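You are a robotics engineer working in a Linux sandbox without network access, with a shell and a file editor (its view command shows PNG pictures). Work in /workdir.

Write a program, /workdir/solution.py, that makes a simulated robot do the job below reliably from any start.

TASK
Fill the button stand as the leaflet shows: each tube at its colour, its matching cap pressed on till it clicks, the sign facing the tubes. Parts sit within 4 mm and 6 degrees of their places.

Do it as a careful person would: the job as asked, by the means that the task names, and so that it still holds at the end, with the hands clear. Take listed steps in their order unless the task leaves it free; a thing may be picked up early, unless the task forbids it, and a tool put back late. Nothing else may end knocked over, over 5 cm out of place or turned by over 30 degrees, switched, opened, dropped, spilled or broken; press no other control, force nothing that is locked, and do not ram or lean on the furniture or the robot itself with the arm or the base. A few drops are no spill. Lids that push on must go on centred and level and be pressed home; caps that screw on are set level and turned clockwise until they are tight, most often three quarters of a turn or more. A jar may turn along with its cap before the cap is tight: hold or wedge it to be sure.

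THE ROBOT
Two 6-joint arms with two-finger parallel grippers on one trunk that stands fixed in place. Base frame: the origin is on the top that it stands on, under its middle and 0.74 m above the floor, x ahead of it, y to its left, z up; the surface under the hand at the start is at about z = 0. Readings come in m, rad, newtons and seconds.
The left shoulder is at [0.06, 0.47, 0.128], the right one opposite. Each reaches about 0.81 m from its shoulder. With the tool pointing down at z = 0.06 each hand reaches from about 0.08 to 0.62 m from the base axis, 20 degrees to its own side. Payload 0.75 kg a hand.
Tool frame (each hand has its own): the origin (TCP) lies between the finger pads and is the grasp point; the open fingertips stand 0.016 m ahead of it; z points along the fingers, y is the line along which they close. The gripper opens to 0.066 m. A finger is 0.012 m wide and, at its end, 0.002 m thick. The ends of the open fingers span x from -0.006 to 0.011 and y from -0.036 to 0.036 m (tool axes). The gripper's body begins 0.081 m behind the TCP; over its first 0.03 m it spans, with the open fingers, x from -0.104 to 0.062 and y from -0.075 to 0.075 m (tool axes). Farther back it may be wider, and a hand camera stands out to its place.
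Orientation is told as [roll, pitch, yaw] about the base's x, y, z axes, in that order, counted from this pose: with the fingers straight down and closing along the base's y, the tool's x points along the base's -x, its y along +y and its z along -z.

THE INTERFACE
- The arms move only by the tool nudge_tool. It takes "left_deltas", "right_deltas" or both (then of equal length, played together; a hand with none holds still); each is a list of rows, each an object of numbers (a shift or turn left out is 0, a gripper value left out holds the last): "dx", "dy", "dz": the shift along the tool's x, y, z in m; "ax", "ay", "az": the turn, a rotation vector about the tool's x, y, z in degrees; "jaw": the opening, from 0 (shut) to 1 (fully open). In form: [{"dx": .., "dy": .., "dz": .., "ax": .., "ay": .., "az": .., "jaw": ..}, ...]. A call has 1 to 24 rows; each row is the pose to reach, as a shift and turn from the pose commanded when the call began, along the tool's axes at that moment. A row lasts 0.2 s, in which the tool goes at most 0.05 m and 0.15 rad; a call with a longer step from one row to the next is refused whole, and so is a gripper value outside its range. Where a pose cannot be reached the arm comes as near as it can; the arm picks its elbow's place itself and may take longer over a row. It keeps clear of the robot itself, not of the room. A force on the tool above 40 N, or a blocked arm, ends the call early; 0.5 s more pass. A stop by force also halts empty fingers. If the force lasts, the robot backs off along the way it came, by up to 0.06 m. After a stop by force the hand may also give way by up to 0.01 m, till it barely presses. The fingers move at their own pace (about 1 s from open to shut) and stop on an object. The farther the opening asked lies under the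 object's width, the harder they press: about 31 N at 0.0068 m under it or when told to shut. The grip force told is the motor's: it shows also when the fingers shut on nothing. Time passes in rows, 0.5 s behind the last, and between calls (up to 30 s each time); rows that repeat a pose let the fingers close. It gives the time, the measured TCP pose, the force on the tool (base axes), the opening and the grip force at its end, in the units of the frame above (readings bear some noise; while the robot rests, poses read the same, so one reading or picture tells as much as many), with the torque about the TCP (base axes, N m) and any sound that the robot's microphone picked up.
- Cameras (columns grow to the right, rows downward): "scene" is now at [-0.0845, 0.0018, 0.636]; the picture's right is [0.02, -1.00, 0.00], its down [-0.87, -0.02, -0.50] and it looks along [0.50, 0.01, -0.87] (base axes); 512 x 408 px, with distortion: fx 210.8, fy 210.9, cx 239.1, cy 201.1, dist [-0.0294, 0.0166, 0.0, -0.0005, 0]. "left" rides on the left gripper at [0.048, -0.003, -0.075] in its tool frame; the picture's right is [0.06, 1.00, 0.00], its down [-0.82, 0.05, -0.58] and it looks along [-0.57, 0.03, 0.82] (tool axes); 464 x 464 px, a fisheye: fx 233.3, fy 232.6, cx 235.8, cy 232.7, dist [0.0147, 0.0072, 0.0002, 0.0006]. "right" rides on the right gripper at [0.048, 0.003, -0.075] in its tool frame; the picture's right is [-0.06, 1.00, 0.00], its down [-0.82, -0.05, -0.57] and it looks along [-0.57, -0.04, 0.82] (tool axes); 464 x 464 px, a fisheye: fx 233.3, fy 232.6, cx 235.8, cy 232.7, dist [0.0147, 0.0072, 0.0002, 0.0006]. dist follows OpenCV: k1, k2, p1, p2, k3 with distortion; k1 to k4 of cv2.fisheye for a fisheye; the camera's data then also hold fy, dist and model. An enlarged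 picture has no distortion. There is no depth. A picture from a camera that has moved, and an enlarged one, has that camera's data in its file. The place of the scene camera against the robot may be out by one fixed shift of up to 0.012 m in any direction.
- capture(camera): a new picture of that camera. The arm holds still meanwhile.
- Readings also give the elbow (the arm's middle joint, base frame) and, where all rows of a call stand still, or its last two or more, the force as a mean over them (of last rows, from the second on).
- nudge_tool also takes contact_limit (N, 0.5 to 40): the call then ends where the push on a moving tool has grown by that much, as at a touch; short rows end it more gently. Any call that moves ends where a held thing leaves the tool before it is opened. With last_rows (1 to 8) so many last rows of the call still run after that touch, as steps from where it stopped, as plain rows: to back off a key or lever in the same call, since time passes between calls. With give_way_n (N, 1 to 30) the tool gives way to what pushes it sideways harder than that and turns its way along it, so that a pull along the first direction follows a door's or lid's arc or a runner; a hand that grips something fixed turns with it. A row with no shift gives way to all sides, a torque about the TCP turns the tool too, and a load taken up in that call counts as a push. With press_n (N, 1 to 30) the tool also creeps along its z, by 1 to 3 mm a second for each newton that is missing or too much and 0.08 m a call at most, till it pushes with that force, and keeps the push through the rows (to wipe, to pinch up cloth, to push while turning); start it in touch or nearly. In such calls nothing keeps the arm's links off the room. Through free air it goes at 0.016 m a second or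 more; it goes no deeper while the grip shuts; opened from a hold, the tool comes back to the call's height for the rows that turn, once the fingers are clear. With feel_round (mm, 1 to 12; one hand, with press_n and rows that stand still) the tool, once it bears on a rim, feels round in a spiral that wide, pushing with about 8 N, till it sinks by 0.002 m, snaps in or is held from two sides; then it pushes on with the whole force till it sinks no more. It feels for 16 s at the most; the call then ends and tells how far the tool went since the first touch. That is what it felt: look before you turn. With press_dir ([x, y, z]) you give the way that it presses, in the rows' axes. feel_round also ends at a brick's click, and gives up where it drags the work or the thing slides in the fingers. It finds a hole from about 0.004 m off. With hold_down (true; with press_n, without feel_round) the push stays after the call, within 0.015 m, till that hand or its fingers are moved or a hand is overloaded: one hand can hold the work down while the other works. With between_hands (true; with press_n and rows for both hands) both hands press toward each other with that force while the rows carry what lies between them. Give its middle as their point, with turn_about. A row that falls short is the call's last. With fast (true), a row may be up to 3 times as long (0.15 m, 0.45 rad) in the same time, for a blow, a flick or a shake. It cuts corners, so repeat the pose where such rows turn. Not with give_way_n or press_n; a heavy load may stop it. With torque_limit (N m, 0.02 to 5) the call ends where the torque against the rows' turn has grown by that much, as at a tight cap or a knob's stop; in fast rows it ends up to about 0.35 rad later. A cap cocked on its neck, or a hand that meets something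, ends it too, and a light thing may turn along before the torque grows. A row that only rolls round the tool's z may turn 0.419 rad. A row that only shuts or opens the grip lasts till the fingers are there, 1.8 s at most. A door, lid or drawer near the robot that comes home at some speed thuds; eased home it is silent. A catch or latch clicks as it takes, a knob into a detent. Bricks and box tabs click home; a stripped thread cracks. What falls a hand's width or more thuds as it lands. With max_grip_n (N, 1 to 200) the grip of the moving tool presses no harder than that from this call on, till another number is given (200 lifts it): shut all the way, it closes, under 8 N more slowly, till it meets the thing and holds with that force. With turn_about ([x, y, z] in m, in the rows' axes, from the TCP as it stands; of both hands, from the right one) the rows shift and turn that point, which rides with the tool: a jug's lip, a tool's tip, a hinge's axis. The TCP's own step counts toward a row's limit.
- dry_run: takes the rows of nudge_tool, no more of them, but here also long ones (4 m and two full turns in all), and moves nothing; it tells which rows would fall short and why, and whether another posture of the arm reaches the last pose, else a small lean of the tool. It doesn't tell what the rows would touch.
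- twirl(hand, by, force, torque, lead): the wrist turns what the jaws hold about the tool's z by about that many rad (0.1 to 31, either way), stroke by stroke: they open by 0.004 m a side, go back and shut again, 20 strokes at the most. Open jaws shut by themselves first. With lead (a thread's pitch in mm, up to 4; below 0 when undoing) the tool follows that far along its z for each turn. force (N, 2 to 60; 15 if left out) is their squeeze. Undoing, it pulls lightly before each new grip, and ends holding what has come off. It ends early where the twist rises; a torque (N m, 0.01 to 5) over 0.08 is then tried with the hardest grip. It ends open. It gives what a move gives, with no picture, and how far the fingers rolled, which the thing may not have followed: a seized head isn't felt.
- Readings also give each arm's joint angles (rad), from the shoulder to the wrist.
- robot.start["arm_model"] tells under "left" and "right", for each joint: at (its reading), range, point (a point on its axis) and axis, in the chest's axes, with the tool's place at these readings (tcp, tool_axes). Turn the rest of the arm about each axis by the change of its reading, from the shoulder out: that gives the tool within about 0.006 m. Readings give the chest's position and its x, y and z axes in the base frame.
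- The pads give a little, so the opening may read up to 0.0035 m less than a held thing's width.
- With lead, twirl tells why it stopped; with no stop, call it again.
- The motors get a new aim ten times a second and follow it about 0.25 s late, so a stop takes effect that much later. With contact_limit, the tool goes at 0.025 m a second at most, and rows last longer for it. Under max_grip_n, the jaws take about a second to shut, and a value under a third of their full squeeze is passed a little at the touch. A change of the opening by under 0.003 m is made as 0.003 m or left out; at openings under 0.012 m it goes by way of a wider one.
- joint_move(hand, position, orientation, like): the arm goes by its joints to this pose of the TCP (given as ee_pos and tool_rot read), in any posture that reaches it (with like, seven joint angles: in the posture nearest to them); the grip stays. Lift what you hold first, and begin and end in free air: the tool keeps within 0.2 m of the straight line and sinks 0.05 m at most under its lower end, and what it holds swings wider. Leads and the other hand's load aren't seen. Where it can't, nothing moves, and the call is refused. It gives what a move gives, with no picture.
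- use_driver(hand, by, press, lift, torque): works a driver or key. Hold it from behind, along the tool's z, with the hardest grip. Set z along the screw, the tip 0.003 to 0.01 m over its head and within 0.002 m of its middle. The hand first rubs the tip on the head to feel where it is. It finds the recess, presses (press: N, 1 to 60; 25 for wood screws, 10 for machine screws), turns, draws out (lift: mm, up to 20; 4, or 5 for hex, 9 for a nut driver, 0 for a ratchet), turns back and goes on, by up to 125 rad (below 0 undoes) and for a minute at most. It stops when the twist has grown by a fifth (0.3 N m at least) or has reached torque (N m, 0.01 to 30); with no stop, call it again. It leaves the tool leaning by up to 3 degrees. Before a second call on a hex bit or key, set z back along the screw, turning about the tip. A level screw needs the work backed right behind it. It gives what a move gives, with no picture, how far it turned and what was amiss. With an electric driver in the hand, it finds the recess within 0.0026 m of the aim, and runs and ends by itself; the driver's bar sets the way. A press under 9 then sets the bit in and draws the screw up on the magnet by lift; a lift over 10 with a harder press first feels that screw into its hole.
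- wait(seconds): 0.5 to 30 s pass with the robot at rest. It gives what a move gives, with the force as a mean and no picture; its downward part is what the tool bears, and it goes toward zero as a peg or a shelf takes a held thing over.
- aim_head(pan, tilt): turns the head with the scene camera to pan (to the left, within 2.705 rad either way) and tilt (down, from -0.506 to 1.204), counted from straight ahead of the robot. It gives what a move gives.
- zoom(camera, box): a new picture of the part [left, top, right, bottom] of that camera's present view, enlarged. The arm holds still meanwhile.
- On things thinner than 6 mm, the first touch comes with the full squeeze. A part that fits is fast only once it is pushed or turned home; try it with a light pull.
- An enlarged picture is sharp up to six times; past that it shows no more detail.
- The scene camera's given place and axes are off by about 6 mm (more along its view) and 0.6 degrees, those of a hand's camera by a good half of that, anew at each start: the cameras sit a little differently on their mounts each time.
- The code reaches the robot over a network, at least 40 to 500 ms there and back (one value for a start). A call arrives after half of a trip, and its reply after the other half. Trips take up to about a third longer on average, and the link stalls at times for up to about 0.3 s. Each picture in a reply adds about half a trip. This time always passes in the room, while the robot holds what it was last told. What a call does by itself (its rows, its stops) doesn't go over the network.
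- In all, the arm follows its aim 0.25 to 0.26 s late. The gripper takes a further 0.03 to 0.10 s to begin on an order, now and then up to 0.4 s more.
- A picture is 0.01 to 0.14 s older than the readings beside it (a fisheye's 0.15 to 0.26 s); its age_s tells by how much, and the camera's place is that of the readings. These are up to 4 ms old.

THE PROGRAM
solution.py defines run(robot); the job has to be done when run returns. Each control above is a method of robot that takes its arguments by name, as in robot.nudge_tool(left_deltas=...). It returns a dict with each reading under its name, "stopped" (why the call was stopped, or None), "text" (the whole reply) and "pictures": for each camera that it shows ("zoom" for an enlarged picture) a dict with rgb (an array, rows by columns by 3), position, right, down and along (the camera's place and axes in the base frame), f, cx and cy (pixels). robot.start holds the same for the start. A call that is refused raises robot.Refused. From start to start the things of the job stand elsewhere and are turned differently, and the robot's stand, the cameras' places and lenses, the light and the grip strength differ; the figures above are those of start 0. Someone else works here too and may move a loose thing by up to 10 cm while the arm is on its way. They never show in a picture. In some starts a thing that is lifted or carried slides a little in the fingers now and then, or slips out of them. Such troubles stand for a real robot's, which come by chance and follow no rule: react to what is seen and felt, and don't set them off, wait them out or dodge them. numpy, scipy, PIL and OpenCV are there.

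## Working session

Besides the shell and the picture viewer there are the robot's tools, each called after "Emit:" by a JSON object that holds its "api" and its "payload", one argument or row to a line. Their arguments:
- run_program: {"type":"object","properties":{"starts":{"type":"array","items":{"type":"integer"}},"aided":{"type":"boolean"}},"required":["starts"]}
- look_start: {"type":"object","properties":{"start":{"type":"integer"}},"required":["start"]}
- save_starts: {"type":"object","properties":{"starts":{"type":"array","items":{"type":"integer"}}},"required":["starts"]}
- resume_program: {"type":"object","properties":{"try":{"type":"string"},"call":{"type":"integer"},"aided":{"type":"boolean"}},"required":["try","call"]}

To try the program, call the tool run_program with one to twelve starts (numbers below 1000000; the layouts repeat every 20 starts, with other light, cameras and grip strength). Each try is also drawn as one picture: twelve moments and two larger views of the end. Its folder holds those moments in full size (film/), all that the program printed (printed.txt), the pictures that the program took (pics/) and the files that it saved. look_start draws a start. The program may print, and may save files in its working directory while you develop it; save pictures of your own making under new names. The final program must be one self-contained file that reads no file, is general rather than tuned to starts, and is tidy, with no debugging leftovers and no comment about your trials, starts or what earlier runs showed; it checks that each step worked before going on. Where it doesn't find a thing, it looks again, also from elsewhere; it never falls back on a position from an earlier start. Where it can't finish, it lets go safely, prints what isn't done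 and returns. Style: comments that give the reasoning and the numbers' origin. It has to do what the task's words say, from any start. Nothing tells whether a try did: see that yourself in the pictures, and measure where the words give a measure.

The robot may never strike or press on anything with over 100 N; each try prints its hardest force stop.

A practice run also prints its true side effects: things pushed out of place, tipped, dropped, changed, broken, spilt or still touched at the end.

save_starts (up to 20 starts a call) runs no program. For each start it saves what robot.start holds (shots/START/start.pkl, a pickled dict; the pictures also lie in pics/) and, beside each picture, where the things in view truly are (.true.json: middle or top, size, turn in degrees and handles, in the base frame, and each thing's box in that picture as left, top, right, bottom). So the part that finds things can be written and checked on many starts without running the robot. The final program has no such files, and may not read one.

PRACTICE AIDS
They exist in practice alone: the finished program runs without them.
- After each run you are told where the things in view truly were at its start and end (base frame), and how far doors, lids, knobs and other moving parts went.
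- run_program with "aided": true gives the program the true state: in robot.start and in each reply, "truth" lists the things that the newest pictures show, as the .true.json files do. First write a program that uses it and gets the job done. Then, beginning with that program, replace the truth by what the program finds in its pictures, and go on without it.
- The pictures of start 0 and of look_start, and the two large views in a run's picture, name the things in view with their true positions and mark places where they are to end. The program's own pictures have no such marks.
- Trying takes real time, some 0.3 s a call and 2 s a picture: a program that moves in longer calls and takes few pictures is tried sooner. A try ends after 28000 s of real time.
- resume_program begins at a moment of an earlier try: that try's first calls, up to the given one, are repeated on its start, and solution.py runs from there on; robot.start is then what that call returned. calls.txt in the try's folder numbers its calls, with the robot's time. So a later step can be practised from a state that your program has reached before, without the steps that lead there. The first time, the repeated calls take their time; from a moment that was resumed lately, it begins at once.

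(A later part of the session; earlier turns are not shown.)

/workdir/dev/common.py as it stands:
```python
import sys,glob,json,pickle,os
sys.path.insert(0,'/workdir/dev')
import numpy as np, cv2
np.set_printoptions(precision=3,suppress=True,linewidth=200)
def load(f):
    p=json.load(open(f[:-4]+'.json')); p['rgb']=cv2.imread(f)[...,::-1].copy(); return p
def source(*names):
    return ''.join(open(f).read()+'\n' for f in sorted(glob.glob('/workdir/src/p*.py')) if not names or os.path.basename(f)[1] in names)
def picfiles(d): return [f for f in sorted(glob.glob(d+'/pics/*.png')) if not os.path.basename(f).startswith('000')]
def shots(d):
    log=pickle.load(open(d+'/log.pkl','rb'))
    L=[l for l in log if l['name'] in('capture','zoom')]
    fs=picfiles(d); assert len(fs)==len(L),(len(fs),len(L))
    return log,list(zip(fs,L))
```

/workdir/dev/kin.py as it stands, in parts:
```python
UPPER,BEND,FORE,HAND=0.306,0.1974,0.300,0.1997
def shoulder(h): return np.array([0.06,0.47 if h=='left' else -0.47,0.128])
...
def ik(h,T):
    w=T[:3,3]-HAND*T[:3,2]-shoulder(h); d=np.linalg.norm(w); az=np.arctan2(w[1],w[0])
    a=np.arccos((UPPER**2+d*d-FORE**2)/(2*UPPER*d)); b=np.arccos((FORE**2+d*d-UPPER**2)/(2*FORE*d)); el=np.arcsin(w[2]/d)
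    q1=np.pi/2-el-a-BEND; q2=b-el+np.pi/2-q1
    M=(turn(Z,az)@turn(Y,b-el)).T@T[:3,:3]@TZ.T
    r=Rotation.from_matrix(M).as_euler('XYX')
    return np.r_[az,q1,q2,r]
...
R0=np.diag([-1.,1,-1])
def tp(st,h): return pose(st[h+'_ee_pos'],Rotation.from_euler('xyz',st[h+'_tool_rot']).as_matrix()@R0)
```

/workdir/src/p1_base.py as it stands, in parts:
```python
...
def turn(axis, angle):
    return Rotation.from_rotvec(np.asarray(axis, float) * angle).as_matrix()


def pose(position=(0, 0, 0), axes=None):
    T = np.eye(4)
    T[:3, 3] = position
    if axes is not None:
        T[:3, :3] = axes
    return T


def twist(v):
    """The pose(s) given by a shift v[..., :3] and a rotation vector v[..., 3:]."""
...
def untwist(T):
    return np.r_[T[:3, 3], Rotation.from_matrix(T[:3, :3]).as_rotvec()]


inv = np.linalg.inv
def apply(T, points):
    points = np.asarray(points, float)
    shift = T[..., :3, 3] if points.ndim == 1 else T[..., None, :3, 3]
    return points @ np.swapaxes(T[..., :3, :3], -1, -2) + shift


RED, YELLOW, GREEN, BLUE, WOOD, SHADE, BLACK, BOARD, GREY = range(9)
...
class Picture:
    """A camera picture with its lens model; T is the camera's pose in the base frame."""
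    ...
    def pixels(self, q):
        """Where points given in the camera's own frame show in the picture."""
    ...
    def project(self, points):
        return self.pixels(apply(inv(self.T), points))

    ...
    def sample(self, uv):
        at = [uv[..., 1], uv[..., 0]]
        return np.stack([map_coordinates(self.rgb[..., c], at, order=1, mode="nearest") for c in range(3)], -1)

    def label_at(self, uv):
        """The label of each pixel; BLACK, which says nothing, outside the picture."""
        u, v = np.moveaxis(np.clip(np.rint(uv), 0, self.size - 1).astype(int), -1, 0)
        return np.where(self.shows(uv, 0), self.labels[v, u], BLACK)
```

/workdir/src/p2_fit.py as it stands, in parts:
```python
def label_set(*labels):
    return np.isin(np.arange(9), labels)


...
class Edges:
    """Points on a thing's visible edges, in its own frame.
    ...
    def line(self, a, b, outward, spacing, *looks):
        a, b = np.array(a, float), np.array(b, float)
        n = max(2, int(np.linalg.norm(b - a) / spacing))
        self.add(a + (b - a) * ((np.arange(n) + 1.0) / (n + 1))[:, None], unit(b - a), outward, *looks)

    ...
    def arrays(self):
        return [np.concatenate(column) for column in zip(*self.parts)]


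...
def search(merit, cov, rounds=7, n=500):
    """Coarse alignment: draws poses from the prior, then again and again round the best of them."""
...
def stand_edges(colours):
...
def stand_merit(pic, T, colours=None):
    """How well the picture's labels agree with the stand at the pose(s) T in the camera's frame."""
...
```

Emit:
{"api": "run_program", "payload": {
  "starts": [2],
  "aided": true
}}

```text
start 2: the program ran to its end; ended at 220 s after 233 calls; force stops 0; side effects: none; picture: runs/006_start2/film.png
truly, at the start (base frame, m): button stand middle [0.254, 0.022, 0.02], turned -21.0 degrees; red button tube middle [0.411, 0.356, 0.045], turned 113.0 degrees; yellow button tube middle [0.406, 0.283, 0.045], turned 52.0 degrees; green button tube middle [0.209, 0.207, 0.045], turned -143.0 degrees; blue button tube middle [0.272, 0.222, 0.045], turned -81.0 degrees; buttons sign middle [0.39, -0.273, 0.085], turned -90.0 degrees; red button cap middle [0.275, -0.153, 0.01], turned 97.0 degrees; yellow button cap middle [0.134, -0.119, 0.01], turned 170.0 degrees; green button cap middle [0.216, -0.189, 0.01], turned -91.0 degrees; blue button cap middle [0.201, -0.257, 0.01], turned 63.0 degrees; leaflet middle [0.566, 0.004, 0.133], turned -85.0 degrees; sign holder middle [0.39, -0.273, 0.015], turned -90.0 degrees; purple sieve middle [0.335, 0.558, 0.012], turned 35.0 degrees; orange sieve middle [0.21, 0.558, 0.012], turned -65.0 degrees
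truly, at the end (base frame, m): button stand middle [0.254, 0.022, 0.02], turned -21.0 degrees; red button tube middle [0.411, 0.356, 0.045], turned 113.0 degrees; yellow button tube middle [0.406, 0.283, 0.045], turned 52.0 degrees; green button tube middle [0.209, 0.207, 0.045], turned -143.0 degrees; blue button tube middle [0.272, 0.222, 0.045], turned -81.0 degrees; buttons sign middle [0.39, -0.273, 0.085], turned -90.0 degrees; red button cap middle [0.275, -0.153, 0.01], turned 97.0 degrees; yellow button cap middle [0.134, -0.119, 0.01], turned 170.0 degrees; green button cap middle [0.216, -0.189, 0.01], turned -91.0 degrees; blue button cap middle [0.201, -0.257, 0.01], turned 63.0 degrees; purple sieve middle [0.335, 0.558, 0.012], turned 35.0 degrees; orange sieve middle [0.21, 0.558, 0.012], turned -65.0 degrees; green sieve middle [0.335, 0.688, 0.012], turned -15.0 degrees; catch pan middle [0.21, 0.688, 0.012], turned -90.0 degrees; sign holder middle [0.39, -0.273, 0.015], turned -90.0 degrees; bead funnel middle [0.445, 0.71, 0.035], turned -90.0 degrees
0  4:2.3 8:2.7 12:3.9 16:10.7 20:17.9 24:18.0 28:22.4 32:26.1 24:25.7 16:20.0 12:16.0 8:15.6 4:10.8 0:4.7 -4:0.5 -8:-3.5 -12:-9.3 -16:-12.1 -8:-12.0 -4:-5.7 0:-4.3 4:-2.4 8:1.8
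1  4:2.7 8:2.3 12:10.6 16:13.3 20:21.1 24:22.4 28:27.8 32:32.4 24:33.0 16:32.0 12:32.1 8:26.3 4:26.4 0:21.4 -4:21.3 -8:15.9 -12:9.5 -16:7.9 -8:6.6 -4:5.8 0:6.3 4:6.3 8:7.9
2  4:-4.2 8:-1.1 12:2.7 16:8.5 20:9.8 24:17.2 28:18.7 32:22.1 24:21.4 16:21.1 12:11.3 8:9.8 4:1.9 0:-0.3 -4:-6.7 -8:-10.9 -12:-10.3 -16:-17.1 -8:-19.0 -4:-17.9 0:-11.5 4:-7.9 8:-2.2
3  4:4.3 8:6.7 12:6.7 16:9.3 20:18.1 24:24.8 28:24.7 32:29.8 24:23.1 16:15.0 12:13.2 8:6.5 4:3.8 0:3.8 -4:-5.9 -8:-3.5 -12:-12.4 -16:-15.2 -8:-15.1 -4:-8.1 0:1.2 4:1.2 8:1.2
4  4:21.7 8:24.3 12:28.7 16:30.7 20:30.6 24:44.7 28:44.9 32:56.5 24:43.0 16:43.2 12:36.5 8:36.9 4:28.3 0:28.7 -4:18.2 -8:15.6 -12:16.0 -16:8.9 -8:13.4 -4:18.5 0:18.5 4:23.3 8:30.8
5  4:4.1 8:14.0 12:11.6 16:11.7 20:14.2 24:28.5 28:28.1 32:28.3 24:28.3 16:26.6 12:26.6 8:26.6 4:11.2 0:11.2 -4:6.3 -8:1.3 -12:-2.6 -16:-7.4 -8:-7.5 -4:-0.9 0:-0.9 4:-0.9 8:8.2
approach 0 [ 0.5 -1.5 -1.1] [ 0.9   0.2  -0.39]
approach 1 [ 0.4  0.5 -1. ] [ 0.79  0.16 -0.39]
approach 2 [ 0.1 -0.5 -0.6] [ 0.68  0.11 -0.39]
approach 3 [0.9 0.7 1.8] [ 0.79  0.16 -0.39]
approach 4 [-0.7 -0.2 -2.3] [ 0.53  0.05 -0.39]
approach 5 [-0.6 -0.1  0.2] [ 0.58  0.07 -0.39]
down 1 [-0.4 -0.1 -0.3] [ 0.53  0.05 -0.39] [0.9, -0.7, 0.6]
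down 2 [ 0.5 -0.1 -1.1] [ 0.58  0.07 -0.39] [0.5, -0.4, 0.6]
down 3 [-0.  -0.  -1.2] [ 0.53  0.05 -0.39] [1.2, 0.3, 1.1]
down 4 [ 0.8  0.1 -0.2] [ 0.58  0.07 -0.39] [0.2, -0.8, 0.7]
down 5 [ 0.2  0.  -0.9] [ 0.53  0.05 -0.39] [0.1, 0.2, 0.8]
down 6 [-0.1  0.1 -0.9] [ 0.58  0.07 -0.39] [-0.1, -0.2, 0.8]
waited [0.8 0.6 0.6]
approach 0 [ 3.3 -3.3 -3.7] [-0.88  0.22  0.59]
approach 1 [-1.   1.1 -3.2] [-0.62  0.12  0.47]
approach 2 [ 0.4 -0.5  2.2] [-0.78  0.18  0.59]
approach 3 [-0.2 -0.9 -0.4] [-0.78  0.18  0.59]
approach 4 [0.5 0.6 1. ] [-0.99  0.27  0.48]
approach 5 [ 0.2 -0.1  0.6] [-0.88  0.22  0.59]
down 1 [-0.3 -0.  -2.2] [-0.56  0.1   0.59] [0.0, 1.1, 1.1]
down 2 [ 0.1  0.  -2.5] [-0.56  0.1   0.59] [-0.3, 1.1, 1.5]
down 3 [-0.3  0.2 -2.7] [-0.51  0.08  0.47] [0.7, 1.3, 2.7]
down 4 [-0.2  0.3 -2.7] [-0.56  0.1   0.47] [-0.1, 0.2, 0.4]
down 5 [-0.2  0.2 -3.2] [-0.51  0.08  0.47] [0.6, 0.2, 1.9]
down 6 [-0.2  0.2 -3.2] [-0.51  0.08  0.47] [1.0, 0.8, 1.8]
waited [ 0.3  1.  -1.4]
```

```bash
cd /workdir; d=$(ls -d runs/* | tail -1); head -22 $d/printed.txt; cat > dev/m5.py <<'EOF'
from common import *
exec(source('1','2')); exec(open('dev/kin.py').read())
d=sys.argv[1]; log,sh=shots(d)
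t=[t for t in sh[0][1]['r']['truth'] if t['name']=='button stand'][0]
S=pose(np.array(t['centre'])+[0,0,.02],turn(Z,np.radians(t['yaw'])))
for f,l in sh:
    h=l['kw']['camera']; pic=Picture(load(f)); T=tp(l['state'],h); M=inv(T)@pic.T
    pl=lambda x: inv(M)@inv(twist(x))@inv(T)@S
    sp=np.array([.008,.008,.008,.06,.06,.06])
    x=search(lambda x: stand_merit(pic,pl(x),range(4)),np.diag(sp**2))
    F=Fit([(pic,stand_edges(range(4)),pl,None)],sp,x)
    print(h[0],(F.x*[1e3,1e3,1e3,57.3,57.3,57.3]).round(1),F.hits)
EOF
python3 dev/m5.py $d
```

```text
0  4:2.3 8:2.7 12:3.9 16:10.7 20:17.9 24:18.0 28:22.4 32:26.1 24:25.7 16:20.0 12:16.0 8:15.6 4:10.8 0:4.7 -4:0.5 -8:-3.5 -12:-9.3 -16:-12.1 -8:-12.0 -4:-5.7 0:-4.3 4:-2.4 8:1.8
1  4:2.7 8:2.3 12:10.6 16:13.3 20:21.1 24:22.4 28:27.8 32:32.4 24:33.0 16:32.0 12:32.1 8:26.3 4:26.4 0:21.4 -4:21.3 -8:15.9 -12:9.5 -16:7.9 -8:6.6 -4:5.8 0:6.3 4:6.3 8:7.9
2  4:-4.2 8:-1.1 12:2.7 16:8.5 20:9.8 24:17.2 28:18.7 32:22.1 24:21.4 16:21.1 12:11.3 8:9.8 4:1.9 0:-0.3 -4:-6.7 -8:-10.9 -12:-10.3 -16:-17.1 -8:-19.0 -4:-17.9 0:-11.5 4:-7.9 8:-2.2
3  4:4.3 8:6.7 12:6.7 16:9.3 20:18.1 24:24.8 28:24.7 32:29.8 24:23.1 16:15.0 12:13.2 8:6.5 4:3.8 0:3.8 -4:-5.9 -8:-3.5 -12:-12.4 -16:-15.2 -8:-15.1 -4:-8.1 0:1.2 4:1.2 8:1.2
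4  4:21.7 8:24.3 12:28.7 16:30.7 20:30.6 24:44.7 28:44.9 32:56.5 24:43.0 16:43.2 12:36.5 8:36.9 4:28.3 0:28.7 -4:18.2 -8:15.6 -12:16.0 -16:8.9 -8:13.4 -4:18.5 0:18.5 4:23.3 8:30.8
5  4:4.1 8:14.0 12:11.6 16:11.7 20:14.2 24:28.5 28:28.1 32:28.3 24:28.3 16:26.6 12:26.6 8:26.6 4:11.2 0:11.2 -4:6.3 -8:1.3 -12:-2.6 -16:-7.4 -8:-7.5 -4:-0.9 0:-0.9 4:-0.9 8:8.2
approach 0 [ 0.5 -1.5 -1.1] [ 0.9   0.2  -0.39]
approach 1 [ 0.4  0.5 -1. ] [ 0.79  0.16 -0.39]
approach 2 [ 0.1 -0.5 -0.6] [ 0.68  0.11 -0.39]
approach 3 [0.9 0.7 1.8] [ 0.79  0.16 -0.39]
approach 4 [-0.7 -0.2 -2.3] [ 0.53  0.05 -0.39]
approach 5 [-0.6 -0.1  0.2] [ 0.58  0.07 -0.39]
down 1 [-0.4 -0.1 -0.3] [ 0.53  0.05 -0.39] [0.9, -0.7, 0.6]
down 2 [ 0.5 -0.1 -1.1] [ 0.58  0.07 -0.39] [0.5, -0.4, 0.6]
down 3 [-0.  -0.  -1.2] [ 0.53  0.05 -0.39] [1.2, 0.3, 1.1]
down 4 [ 0.8  0.1 -0.2] [ 0.58  0.07 -0.39] [0.2, -0.8, 0.7]
down 5 [ 0.2  0.  -0.9] [ 0.53  0.05 -0.39] [0.1, 0.2, 0.8]
down 6 [-0.1  0.1 -0.9] [ 0.58  0.07 -0.39] [-0.1, -0.2, 0.8]
waited [0.8 0.6 0.6]
approach 0 [ 3.3 -3.3 -3.7] [-0.88  0.22  0.59]
approach 1 [-1.   1.1 -3.2] [-0.62  0.12  0.47]
approach 2 [ 0.4 -0.5  2.2] [-0.78  0.18  0.59]
l [ 1.8  4.8 -0.6 -2.   0.8  0.6] 334
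l [ 1.7  4.8 -0.4 -1.9  0.8  0.6] 341
l [ 1.   5.2 -1.6 -2.3  0.8  0.8] 321
l [ 1.5  4.7 -0.6 -2.   0.9  0.7] 340
l [ 1.9  5.5 -0.2 -1.8  0.7  0.6] 331
l [ 1.6  4.8 -0.5 -2.1  0.9  0.7] 338
l [ 1.2  4.4 -0.8 -2.   0.9  0.7] 326
l [ 1.7  4.5 -0.3 -2.   0.8  0.6] 344
l [ 1.5  4.7 -0.4 -2.1  0.9  0.5] 332
l [ 1.6  4.7 -0.5 -1.9  0.9  0.7] 344
l [ 1.4  4.7 -0.7 -2.   0.9  0.7] 329
l [ 1.3  4.7 -0.3 -2.1  0.9  0.6] 331
l [ 1.6  4.6 -0.5 -2.   0.8  0.7] 340
l [ 1.2  4.9 -1.  -1.9  0.8  0.6] 346
l [ 1.7  4.9 -0.4 -1.9  0.8  0.6] 341
l [ 1.6  4.4 -0.7 -1.9  0.8  0.6] 335
l [ 1.7  4.6 -0.4 -2.   0.9  0.6] 344
l [ 1.8  4.7 -0.3 -2.   0.8  0.6] 340
l [ 1.3  4.8 -0.8 -1.9  0.8  0.7] 337
l [ 1.3  4.8 -0.6 -1.9  0.9  0.7] 317
l [ 1.3  4.2 -0.5 -2.   0.9  0.8] 323
l [ 1.8  4.3 -0.3 -1.9  0.9  0.8] 317
l [ 1.7  4.8 -0.3 -1.9  0.8  0.8] 302
l [ 1.6  4.8 -0.4 -1.7  0.8  0.8] 296
r [ 7.4 -1.2 -3.6  1.4  1.5  1. ] 391
r [ 7.3 -1.3 -3.4  1.4  1.5  1. ] 388
r [ 7.4 -1.1 -3.3  1.4  1.5  0.9] 384
r [ 7.5 -1.2 -3.3  1.4  1.5  1. ] 387
r [ 7.6 -1.2 -3.3  1.4  1.5  0.9] 386
r [ 7.6 -1.3 -3.5  1.4  1.5  0.9] 386
r [ 7.4 -1.2 -3.6  1.4  1.5  0.9] 387
r [ 7.4 -1.2 -3.5  1.4  1.5  0.9] 378
r [ 7.1 -1.1 -4.   1.4  1.5  0.9] 369
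r [ 7.1 -0.9 -3.2  1.4  1.5  0.9] 373
r [ 7.2 -1.1 -3.3  1.4  1.5  0.9] 373
r [ 7.1 -1.1 -3.4  1.4  1.5  0.8] 360
```

```bash
cd /workdir; cat >> dev/common.py <<'EOF'
def truth0(s):
    T={}
    for c in ['scene','left','right']:
        for t in json.load(open(f'/workdir/shots/{s}/pics/000_{c}.true.json'))['things']: T[t['name']]=t
    return T
EOF
cat > dev/m6.py <<'EOF'
from common import *
exec(source('1','2')); exec(open('dev/kin.py').read())
import warnings; warnings.simplefilter('ignore')
def D(h,T): return np.linalg.norm(T[:3,3]-HAND*T[:3,2]-shoulder(h))
def ok(h,T):
    if D(h,T)>0.6: return False
    q=ik(h,T); return abs(q[5])<2.95 and abs(q[4])<2.1
for s in range(20):
    T=truth0(s); t=T['button stand']; S=pose(np.array(t['centre'])+[0,0,.02],turn(Z,np.radians(t['yaw'])))
    H=apply(S,HOLES); dl=np.linalg.norm((H-shoulder('left'))[:,:2],axis=1); dr=np.linalg.norm((H-shoulder('right'))[:,:2],axis=1)
    g=T['buttons sign']; A=pose(g['centre'][:2]+[0.165],turn(Z,np.radians(g['yaw']))); B=S@pose(SLOT+0.16*Z)
    res=[]
    for u in np.arange(-0.055,0.056,0.0275):
        for phi in range(-90,91,10):
            for fl in (0,1):
                G=pose([u,0,-0.015],turn(Y,np.radians(phi))@turn(Z,fl*np.pi)@R0)
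                P=[pose([0,0,0.045])@A@G,pose([0,0,0.015])@B@G]
                if all(ok('right',p) for p in P): res.append((max(D('right',p) for p in P),abs(phi),round(u,3),phi,fl))
    good=[r for r in res if r[0]<0.59]
    print(s,'L',dl.round(2),'R',dr.round(2),'sign best',np.round(min(res),3) if res else None,'least tilt',min(good,key=lambda r:(r[1],abs(r[2])))[2:] if good else None)
EOF
python3 dev/m6.py | sed 's/np.float64//g'
```

```text
0 L [0.66 0.63 0.6  0.58] R [0.44 0.5  0.56 0.62] sign best [  0.52   40.      0.055 -40.      0.   ] least tilt ((-0.028), 0, 0)
1 L [0.52 0.48 0.45 0.42] R [0.6  0.58 0.57 0.56] sign best [ 0.511 90.    -0.055 90.     0.   ] least tilt ((0.0), 0, 0)
2 L [0.44 0.48 0.52 0.56] R [0.52 0.52 0.52 0.52] sign best [ 0.592 90.    -0.055 90.     0.   ] least tilt None
3 L [0.51 0.54 0.57 0.61] R [0.56 0.59 0.62 0.66] sign best None least tilt None
4 L [0.63 0.64 0.65 0.68] R [0.45 0.5  0.55 0.6 ] sign best [  0.428  90.      0.    -90.      0.   ] least tilt ((-0.055), 0, 0)
5 L [0.53 0.54 0.57 0.59] R [0.52 0.56 0.6  0.64] sign best [  0.568  60.      0.055 -60.      0.   ] least tilt ((-0.028), -30, 0)
6 L [0.53 0.59 0.65 0.7 ] R [0.55 0.53 0.51 0.5 ] sign best [ 0.551 90.    -0.028 90.     0.   ] least tilt ((0.0), 50, 0)
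7 L [0.53 0.54 0.56 0.59] R [0.47 0.5  0.54 0.58] sign best [  0.556  40.      0.028 -40.      0.   ] least tilt ((-0.055), -10, 0)
8 L [0.48 0.51 0.55 0.58] R [0.5  0.5  0.51 0.53] sign best [  0.555  90.      0.055 -90.      0.   ] least tilt ((0.0), -50, 0)
9 L [0.57 0.55 0.54 0.53] R [0.47 0.52 0.58 0.63] sign best [  0.505  70.      0.055 -70.      0.   ] least tilt ((-0.055), 0, 0)
10 L [0.71 0.67 0.63 0.59] R [0.56 0.52 0.5  0.47] sign best [ 0.426 90.    -0.055 90.     0.   ] least tilt ((0.0), 0, 0)
11 L [0.51 0.56 0.61 0.65] R [0.56 0.51 0.45 0.4 ] sign best [ 0.403 90.     0.    90.     0.   ] least tilt ((0.0), 0, 0)
12 L [0.57 0.62 0.68 0.73] R [0.58 0.54 0.5  0.47] sign best [ 0.469 90.     0.055 90.     0.   ] least tilt ((0.055), 10, 0)
13 L [0.48 0.45 0.43 0.42] R [0.58 0.56 0.54 0.53] sign best [ 0.544 90.    -0.055 90.     0.   ] least tilt ((0.0), 0, 0)
14 L [0.47 0.47 0.48 0.5 ] R [0.5  0.54 0.58 0.62] sign best None least tilt None
15 L [0.4  0.42 0.44 0.47] R [0.55 0.55 0.57 0.58] sign best None least tilt None
16 L [0.51 0.52 0.54 0.57] R [0.47 0.5  0.53 0.56] sign best [  0.5  90.    0.  -90.    0. ] least tilt ((-0.055), -10, 0)
17 L [0.53 0.51 0.51 0.5 ] R [0.6  0.56 0.52 0.48] sign best [ 0.457 90.     0.055 90.     0.   ] least tilt ((0.028), 10, 0)
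18 L [0.57 0.53 0.5  0.47] R [0.68 0.65 0.62 0.59] sign best [ 0.527 90.     0.055 90.     0.   ] least tilt ((0.028), 40, 0)
19 L [0.64 0.65 0.67 0.69] R [0.58 0.53 0.47 0.41] sign best [ 0.461 90.    -0.055 90.     0.   ] least tilt ((0.0), 0, 1)
```

```bash
cd /workdir; cat > dev/m7.py <<'EOF'
from common import *
exec(source('1','2')); exec(open('dev/kin.py').read())
ims=[]; P=[]
for s in range(20):
    st=pickle.load(open(f'shots/{s}/start.pkl','rb'))
    for h in('left','right'):
        pic=Picture(st['pictures'][h]); M=inv(tp(st,h))@pic.T
        uv=pic.pixels(apply(inv(M),[[0.011,-0.033,0.016],[0.011,0.033,0.016],[-0.006,-0.033,0.016],[-0.006,0.033,0.016],[0,-0.033,-0.02],[0,0.033,-0.02]]))
        if s<6:
            im=np.clip(pic.rgb**0.6*200,0,255).astype(np.uint8)[150:310,100:380]; im=cv2.resize(im,None,fx=1.8,fy=1.8,interpolation=cv2.INTER_CUBIC)
            for p in (uv-[100,150]+.5)*1.8: cv2.circle(im,(int(p[0]),int(p[1])),2,(255,0,0),-1)
            ims.append(im)
        P.append(untwist(M))
print(np.mean(P,0),np.std(P,0)); print(np.array(P)[:6])
A=np.vstack([np.hstack(ims[i:i+3]) for i in range(0,12,3)])
cv2.imwrite('view/a.png',A[...,::-1])
outs=[]
for s in (1,8,2):
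    log,sh=shots(f'runs/005_start{s}'); pic=Picture(load(sh[0][0])); t=truth0(s)['leaflet']
    L=pose(t['centre'][:2]+[0],turn(Z,np.radians(t['yaw'])))@pose([0,-0.0965,0],turn(X,np.radians(-20)))
    U,V=np.meshgrid(np.arange(-250,250),np.arange(320,-30,-1))
    outs.append(np.clip(pic.sample(pic.project(apply(L,np.stack([U/1e3,0*U,V/1e3],-1).reshape(-1,3))).reshape(U.shape+(2,)))*160,0,255).astype(np.uint8))
    U,V=np.meshgrid(np.arange(250,-250,-1),np.arange(200,-150,-1))
    outs.append(np.clip(pic.sample(pic.project(np.stack([V/1e3,U/1e3,0*U],-1)))*160,0,255).astype(np.uint8))
cv2.imwrite('view/b.png',np.vstack([np.hstack(outs[0::2]),np.hstack(outs[1::2])])[...,::-1])
EOF
python3 dev/m7.py
```

```text
[ 0.048  0.    -0.075 -0.479 -0.481  1.517] [0.    0.003 0.    0.011 0.018 0.058]
[[ 0.048 -0.003 -0.075 -0.49  -0.462  1.458]
 [ 0.048  0.003 -0.074 -0.468 -0.498  1.574]
 [ 0.048 -0.002 -0.075 -0.492 -0.464  1.457]
 [ 0.048  0.003 -0.074 -0.471 -0.499  1.573]
 [ 0.048 -0.003 -0.075 -0.488 -0.461  1.46 ]
 [ 0.049  0.003 -0.074 -0.467 -0.497  1.575]]
```

View /workdir/view/a.png

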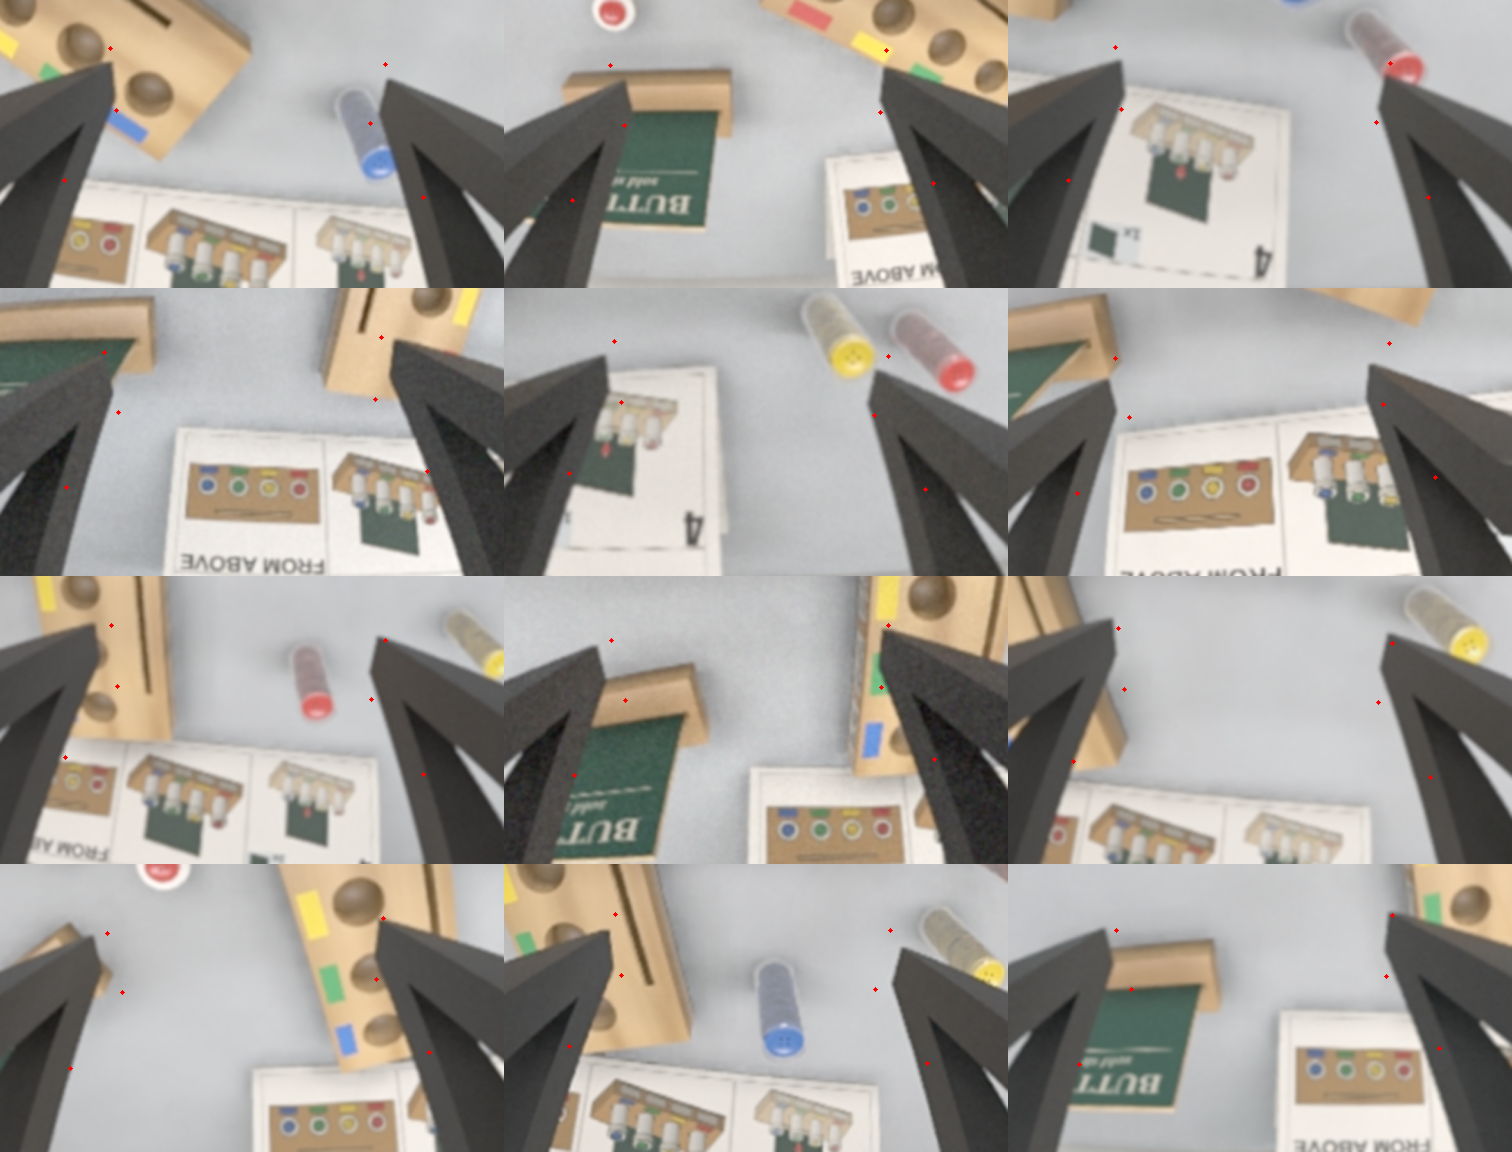

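View /workdir/view/b.png

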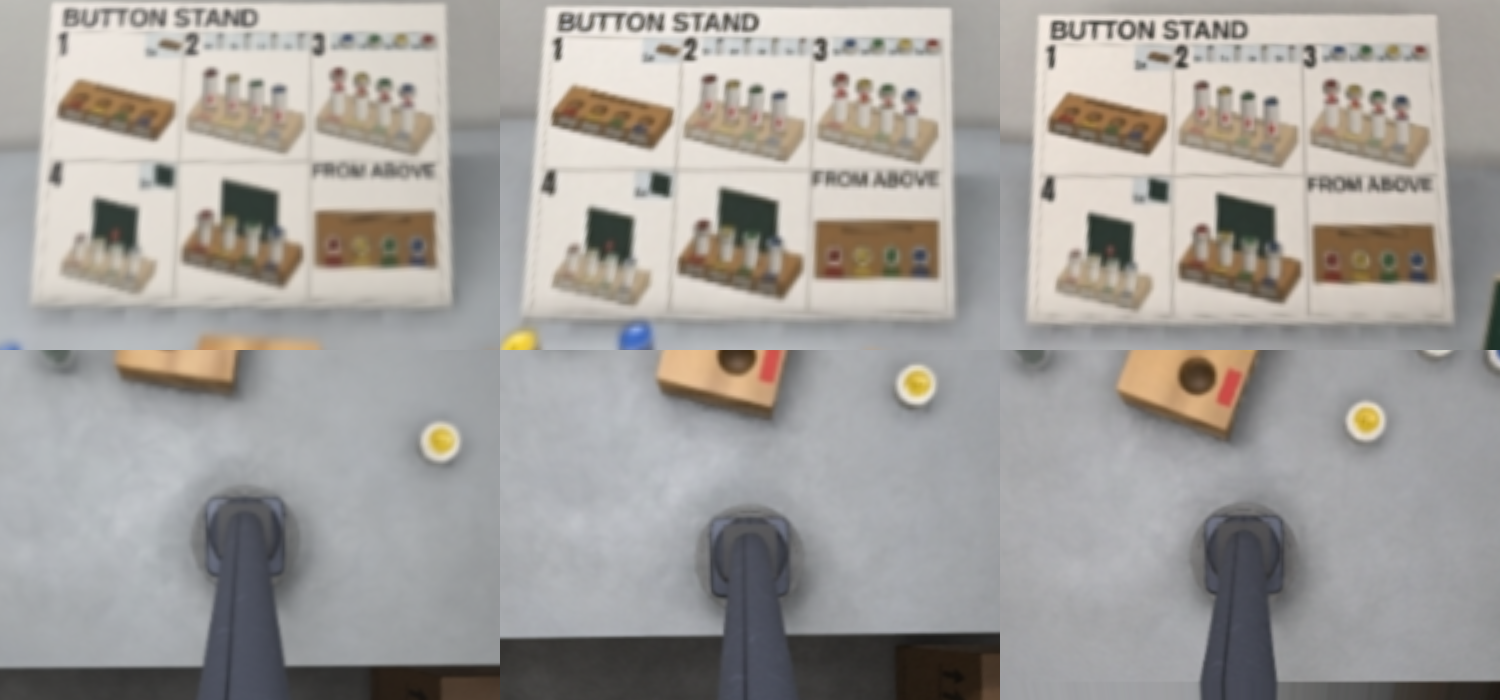

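```bash
cd /workdir; cat > dev/m8.py <<'EOF'
from common import *
exec(source('1','2')); exec(open('dev/kin.py').read())
def fedges(g):
    xa,xb,kb,t,kt=g
    def f(eye):
        e=Edges(); looks=(-LUMA,label_set(BLACK),~label_set(BLACK,BOARD))
        for s in(-1,1):
            y=0.033*s
            e.line([xa,y,.016],[xb,y,.016],Z,0.001,*looks)
            e.line([xb,y,.016],[xb-kb*.025,y,-.009],-X,0.001,*looks)
            e.line([xa,y+s*t,.016],[xa+kb*.025,y+s*(t+kt*.025),-.009],X,0.001,*looks)
        return e
    return f
def merit(pic,T,g):
    pts,al,out=fedges(g)(None).arrays()[:3]
    dark=lambda p:(pic.label_at(pic.pixels(apply(T,p)))==BLACK).sum(-1)
    return 0.3*(dark(pts-0.002*out)-dark(pts+0.002*out))
D=[]
for s in range(20):
    st=pickle.load(open(f'shots/{s}/start.pkl','rb'))
    for h in('left','right'):
        pic=Picture(st['pictures'][h]); D.append((pic,inv(tp(st,h))@pic.T))
sp=np.array([.003]*3+[.004]*3)
g=np.array([0.007,-0.002,0.3,0.002,0.3])
def run(g,xs=None):
    out=[]
    for k,(pic,M) in enumerate(D):
        pl=lambda x: inv(M)@twist(x)
        x=search(lambda x: merit(pic,pl(x),g),np.diag(sp**2),n=200) if xs is None else xs[k]
        out.append(Fit([(pic,fedges(g),pl,None)],sp,x,reaches=(4,3,2) if xs is None else (3,2)))
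    return out
from scipy.optimize import least_squares
F=run(g)
for it in range(3):
    # joint refinement of the outline and the mounts on the matched edge points
    base=fedges(g)(None).arrays()[0]
    idx=[[np.argmin(np.linalg.norm(base-p,axis=1)) for p in f.matches[0][0]] for f in F]
    fr=[np.linspace(0,1,2)]
    def pts(gg):
        xa,xb,kb,t,kt=gg; o=[]; parts=fedges(g)(None).parts; k=0
        for s in(-1,1):
            y=0.033*s
            for a,b in (([xa,y,.016],[xb,y,.016]),([xb,y,.016],[xb-kb*.025,y,-.009]),([xa,y+s*t,.016],[xa+kb*.025,y+s*(t+kt*.025),-.009])):
                n=len(parts[k][0]); k+=1; a=np.array(a); o.append(a+(b-a)*((np.arange(n)+1)/(n+1))[:,None])
        return np.concatenate(o)
    def res(v):
        P=pts(v[:5]); r=[]
        for k,((pic,M),f) in enumerate(zip(D,F)):
            x=np.r_[v[5+3*k:8+3*k],0,0,0]; _,uv,n,_=f.matches[0]
            r+=[np.sum((pic.pixels(apply(inv(M)@twist(x),P[idx[k]]))-uv)*n,1),x[:3]/0.003]
        r.append(v[5:].reshape(-1,3).mean(0)/0.00002)
        return np.concatenate(r)
    v=least_squares(res,np.r_[g,np.concatenate([f.x[:3] for f in F])],loss='soft_l1',x_scale='jac',max_nfev=15).x
    g=v[:5]; F=run(g); print(g*[1e3,1e3,1,1e3,1],np.mean([f.rms for f in F]),np.mean([f.share for f in F]))
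Xs=np.array([f.x for f in F])*1000; print(Xs.mean(0),Xs.std(0),np.abs(Xs).max(0)); print([f.hits for f in F]); print(np.sqrt(np.diag(F[0].cov)))
EOF
time python3 dev/m8.py
```

```text
[10.052 -0.097  0.169 -1.321  0.627] 0.29261984878628644 0.8072265625
[10.126 -0.259  0.174 -0.62   0.529] 0.1902264916051628 0.8194444444444444
[ 9.95  -0.264  0.173 -0.028  0.542] 0.19237002782315565 0.8335317460317458
[-0.014 -0.156 -1.696  0.162 -0.055 -0.103] [2.831 2.433 2.947 1.772 0.622 2.319] [6.411 4.912 7.749 3.397 1.54  6.232]
[118, 93, 119, 79, 117, 109, 112, 79, 121, 108, 122, 96, 107, 93, 111, 98, 123, 105, 123, 86, 122, 87, 121, 99, 109, 74, 86, 116, 122, 115, 101, 98, 99, 104, 106, 117, 83, 116, 119, 88]
[0.    0.    0.    0.003 0.004 0.002]
real	0m18.083s
user	0m22.996s
sys	0m0.168s
```

```bash
cd /workdir; cat >> dev/m8.py <<'EOF'
ims=[]
for (pic,M),f in list(zip(D,F))[:8]:
    im=np.clip(pic.rgb**0.6*200,0,255).astype(np.uint8)[165:265,110:370]; im=cv2.resize(im,None,fx=3,fy=3,interpolation=cv2.INTER_CUBIC)
    for p in (pic.pixels(apply(inv(M)@twist(f.x),fedges(g)(None).arrays()[0]))-[110,165]+.5)*3: cv2.circle(im,(int(p[0]),int(p[1])),1,(255,0,0),-1)
    ims.append(im)
cv2.imwrite('view/a.png',np.vstack([np.hstack(ims[i:i+2]) for i in range(0,8,2)])[...,::-1])
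EOF
sed -i 's/range(3):/range(6):/; s/max_nfev=15/max_nfev=40/' dev/m8.py; python3 dev/m8.py
```

```text
[10.052 -0.097  0.169 -1.322  0.627] 0.2928801956277519 0.807421875
[10.133 -0.259  0.174 -0.646  0.529] 0.19007806487729545 0.8180555555555555
[ 9.949 -0.267  0.173 -0.042  0.542] 0.1918843800517537 0.8327380952380953
[ 9.964 -0.265  0.173 -0.068  0.54 ] 0.19173291005191267 0.8317460317460317
[ 9.958 -0.268  0.173 -0.052  0.54 ] 0.1911472299418186 0.8319444444444443
[ 9.951 -0.268  0.173 -0.03   0.54 ] 0.19213485010518955 0.8331349206349206
[-0.01  -0.155 -1.701  0.155 -0.095 -0.094] [2.832 2.434 2.95  1.771 0.626 2.331] [6.453 4.912 7.752 3.397 1.654 6.363]
[118, 92, 118, 79, 117, 109, 113, 78, 121, 108, 123, 97, 106, 93, 109, 100, 123, 106, 123, 86, 121, 85, 121, 99, 109, 74, 86, 116, 122, 115, 101, 98, 99, 104, 107, 117, 82, 116, 119, 89]
[0.    0.    0.    0.003 0.004 0.002]
```

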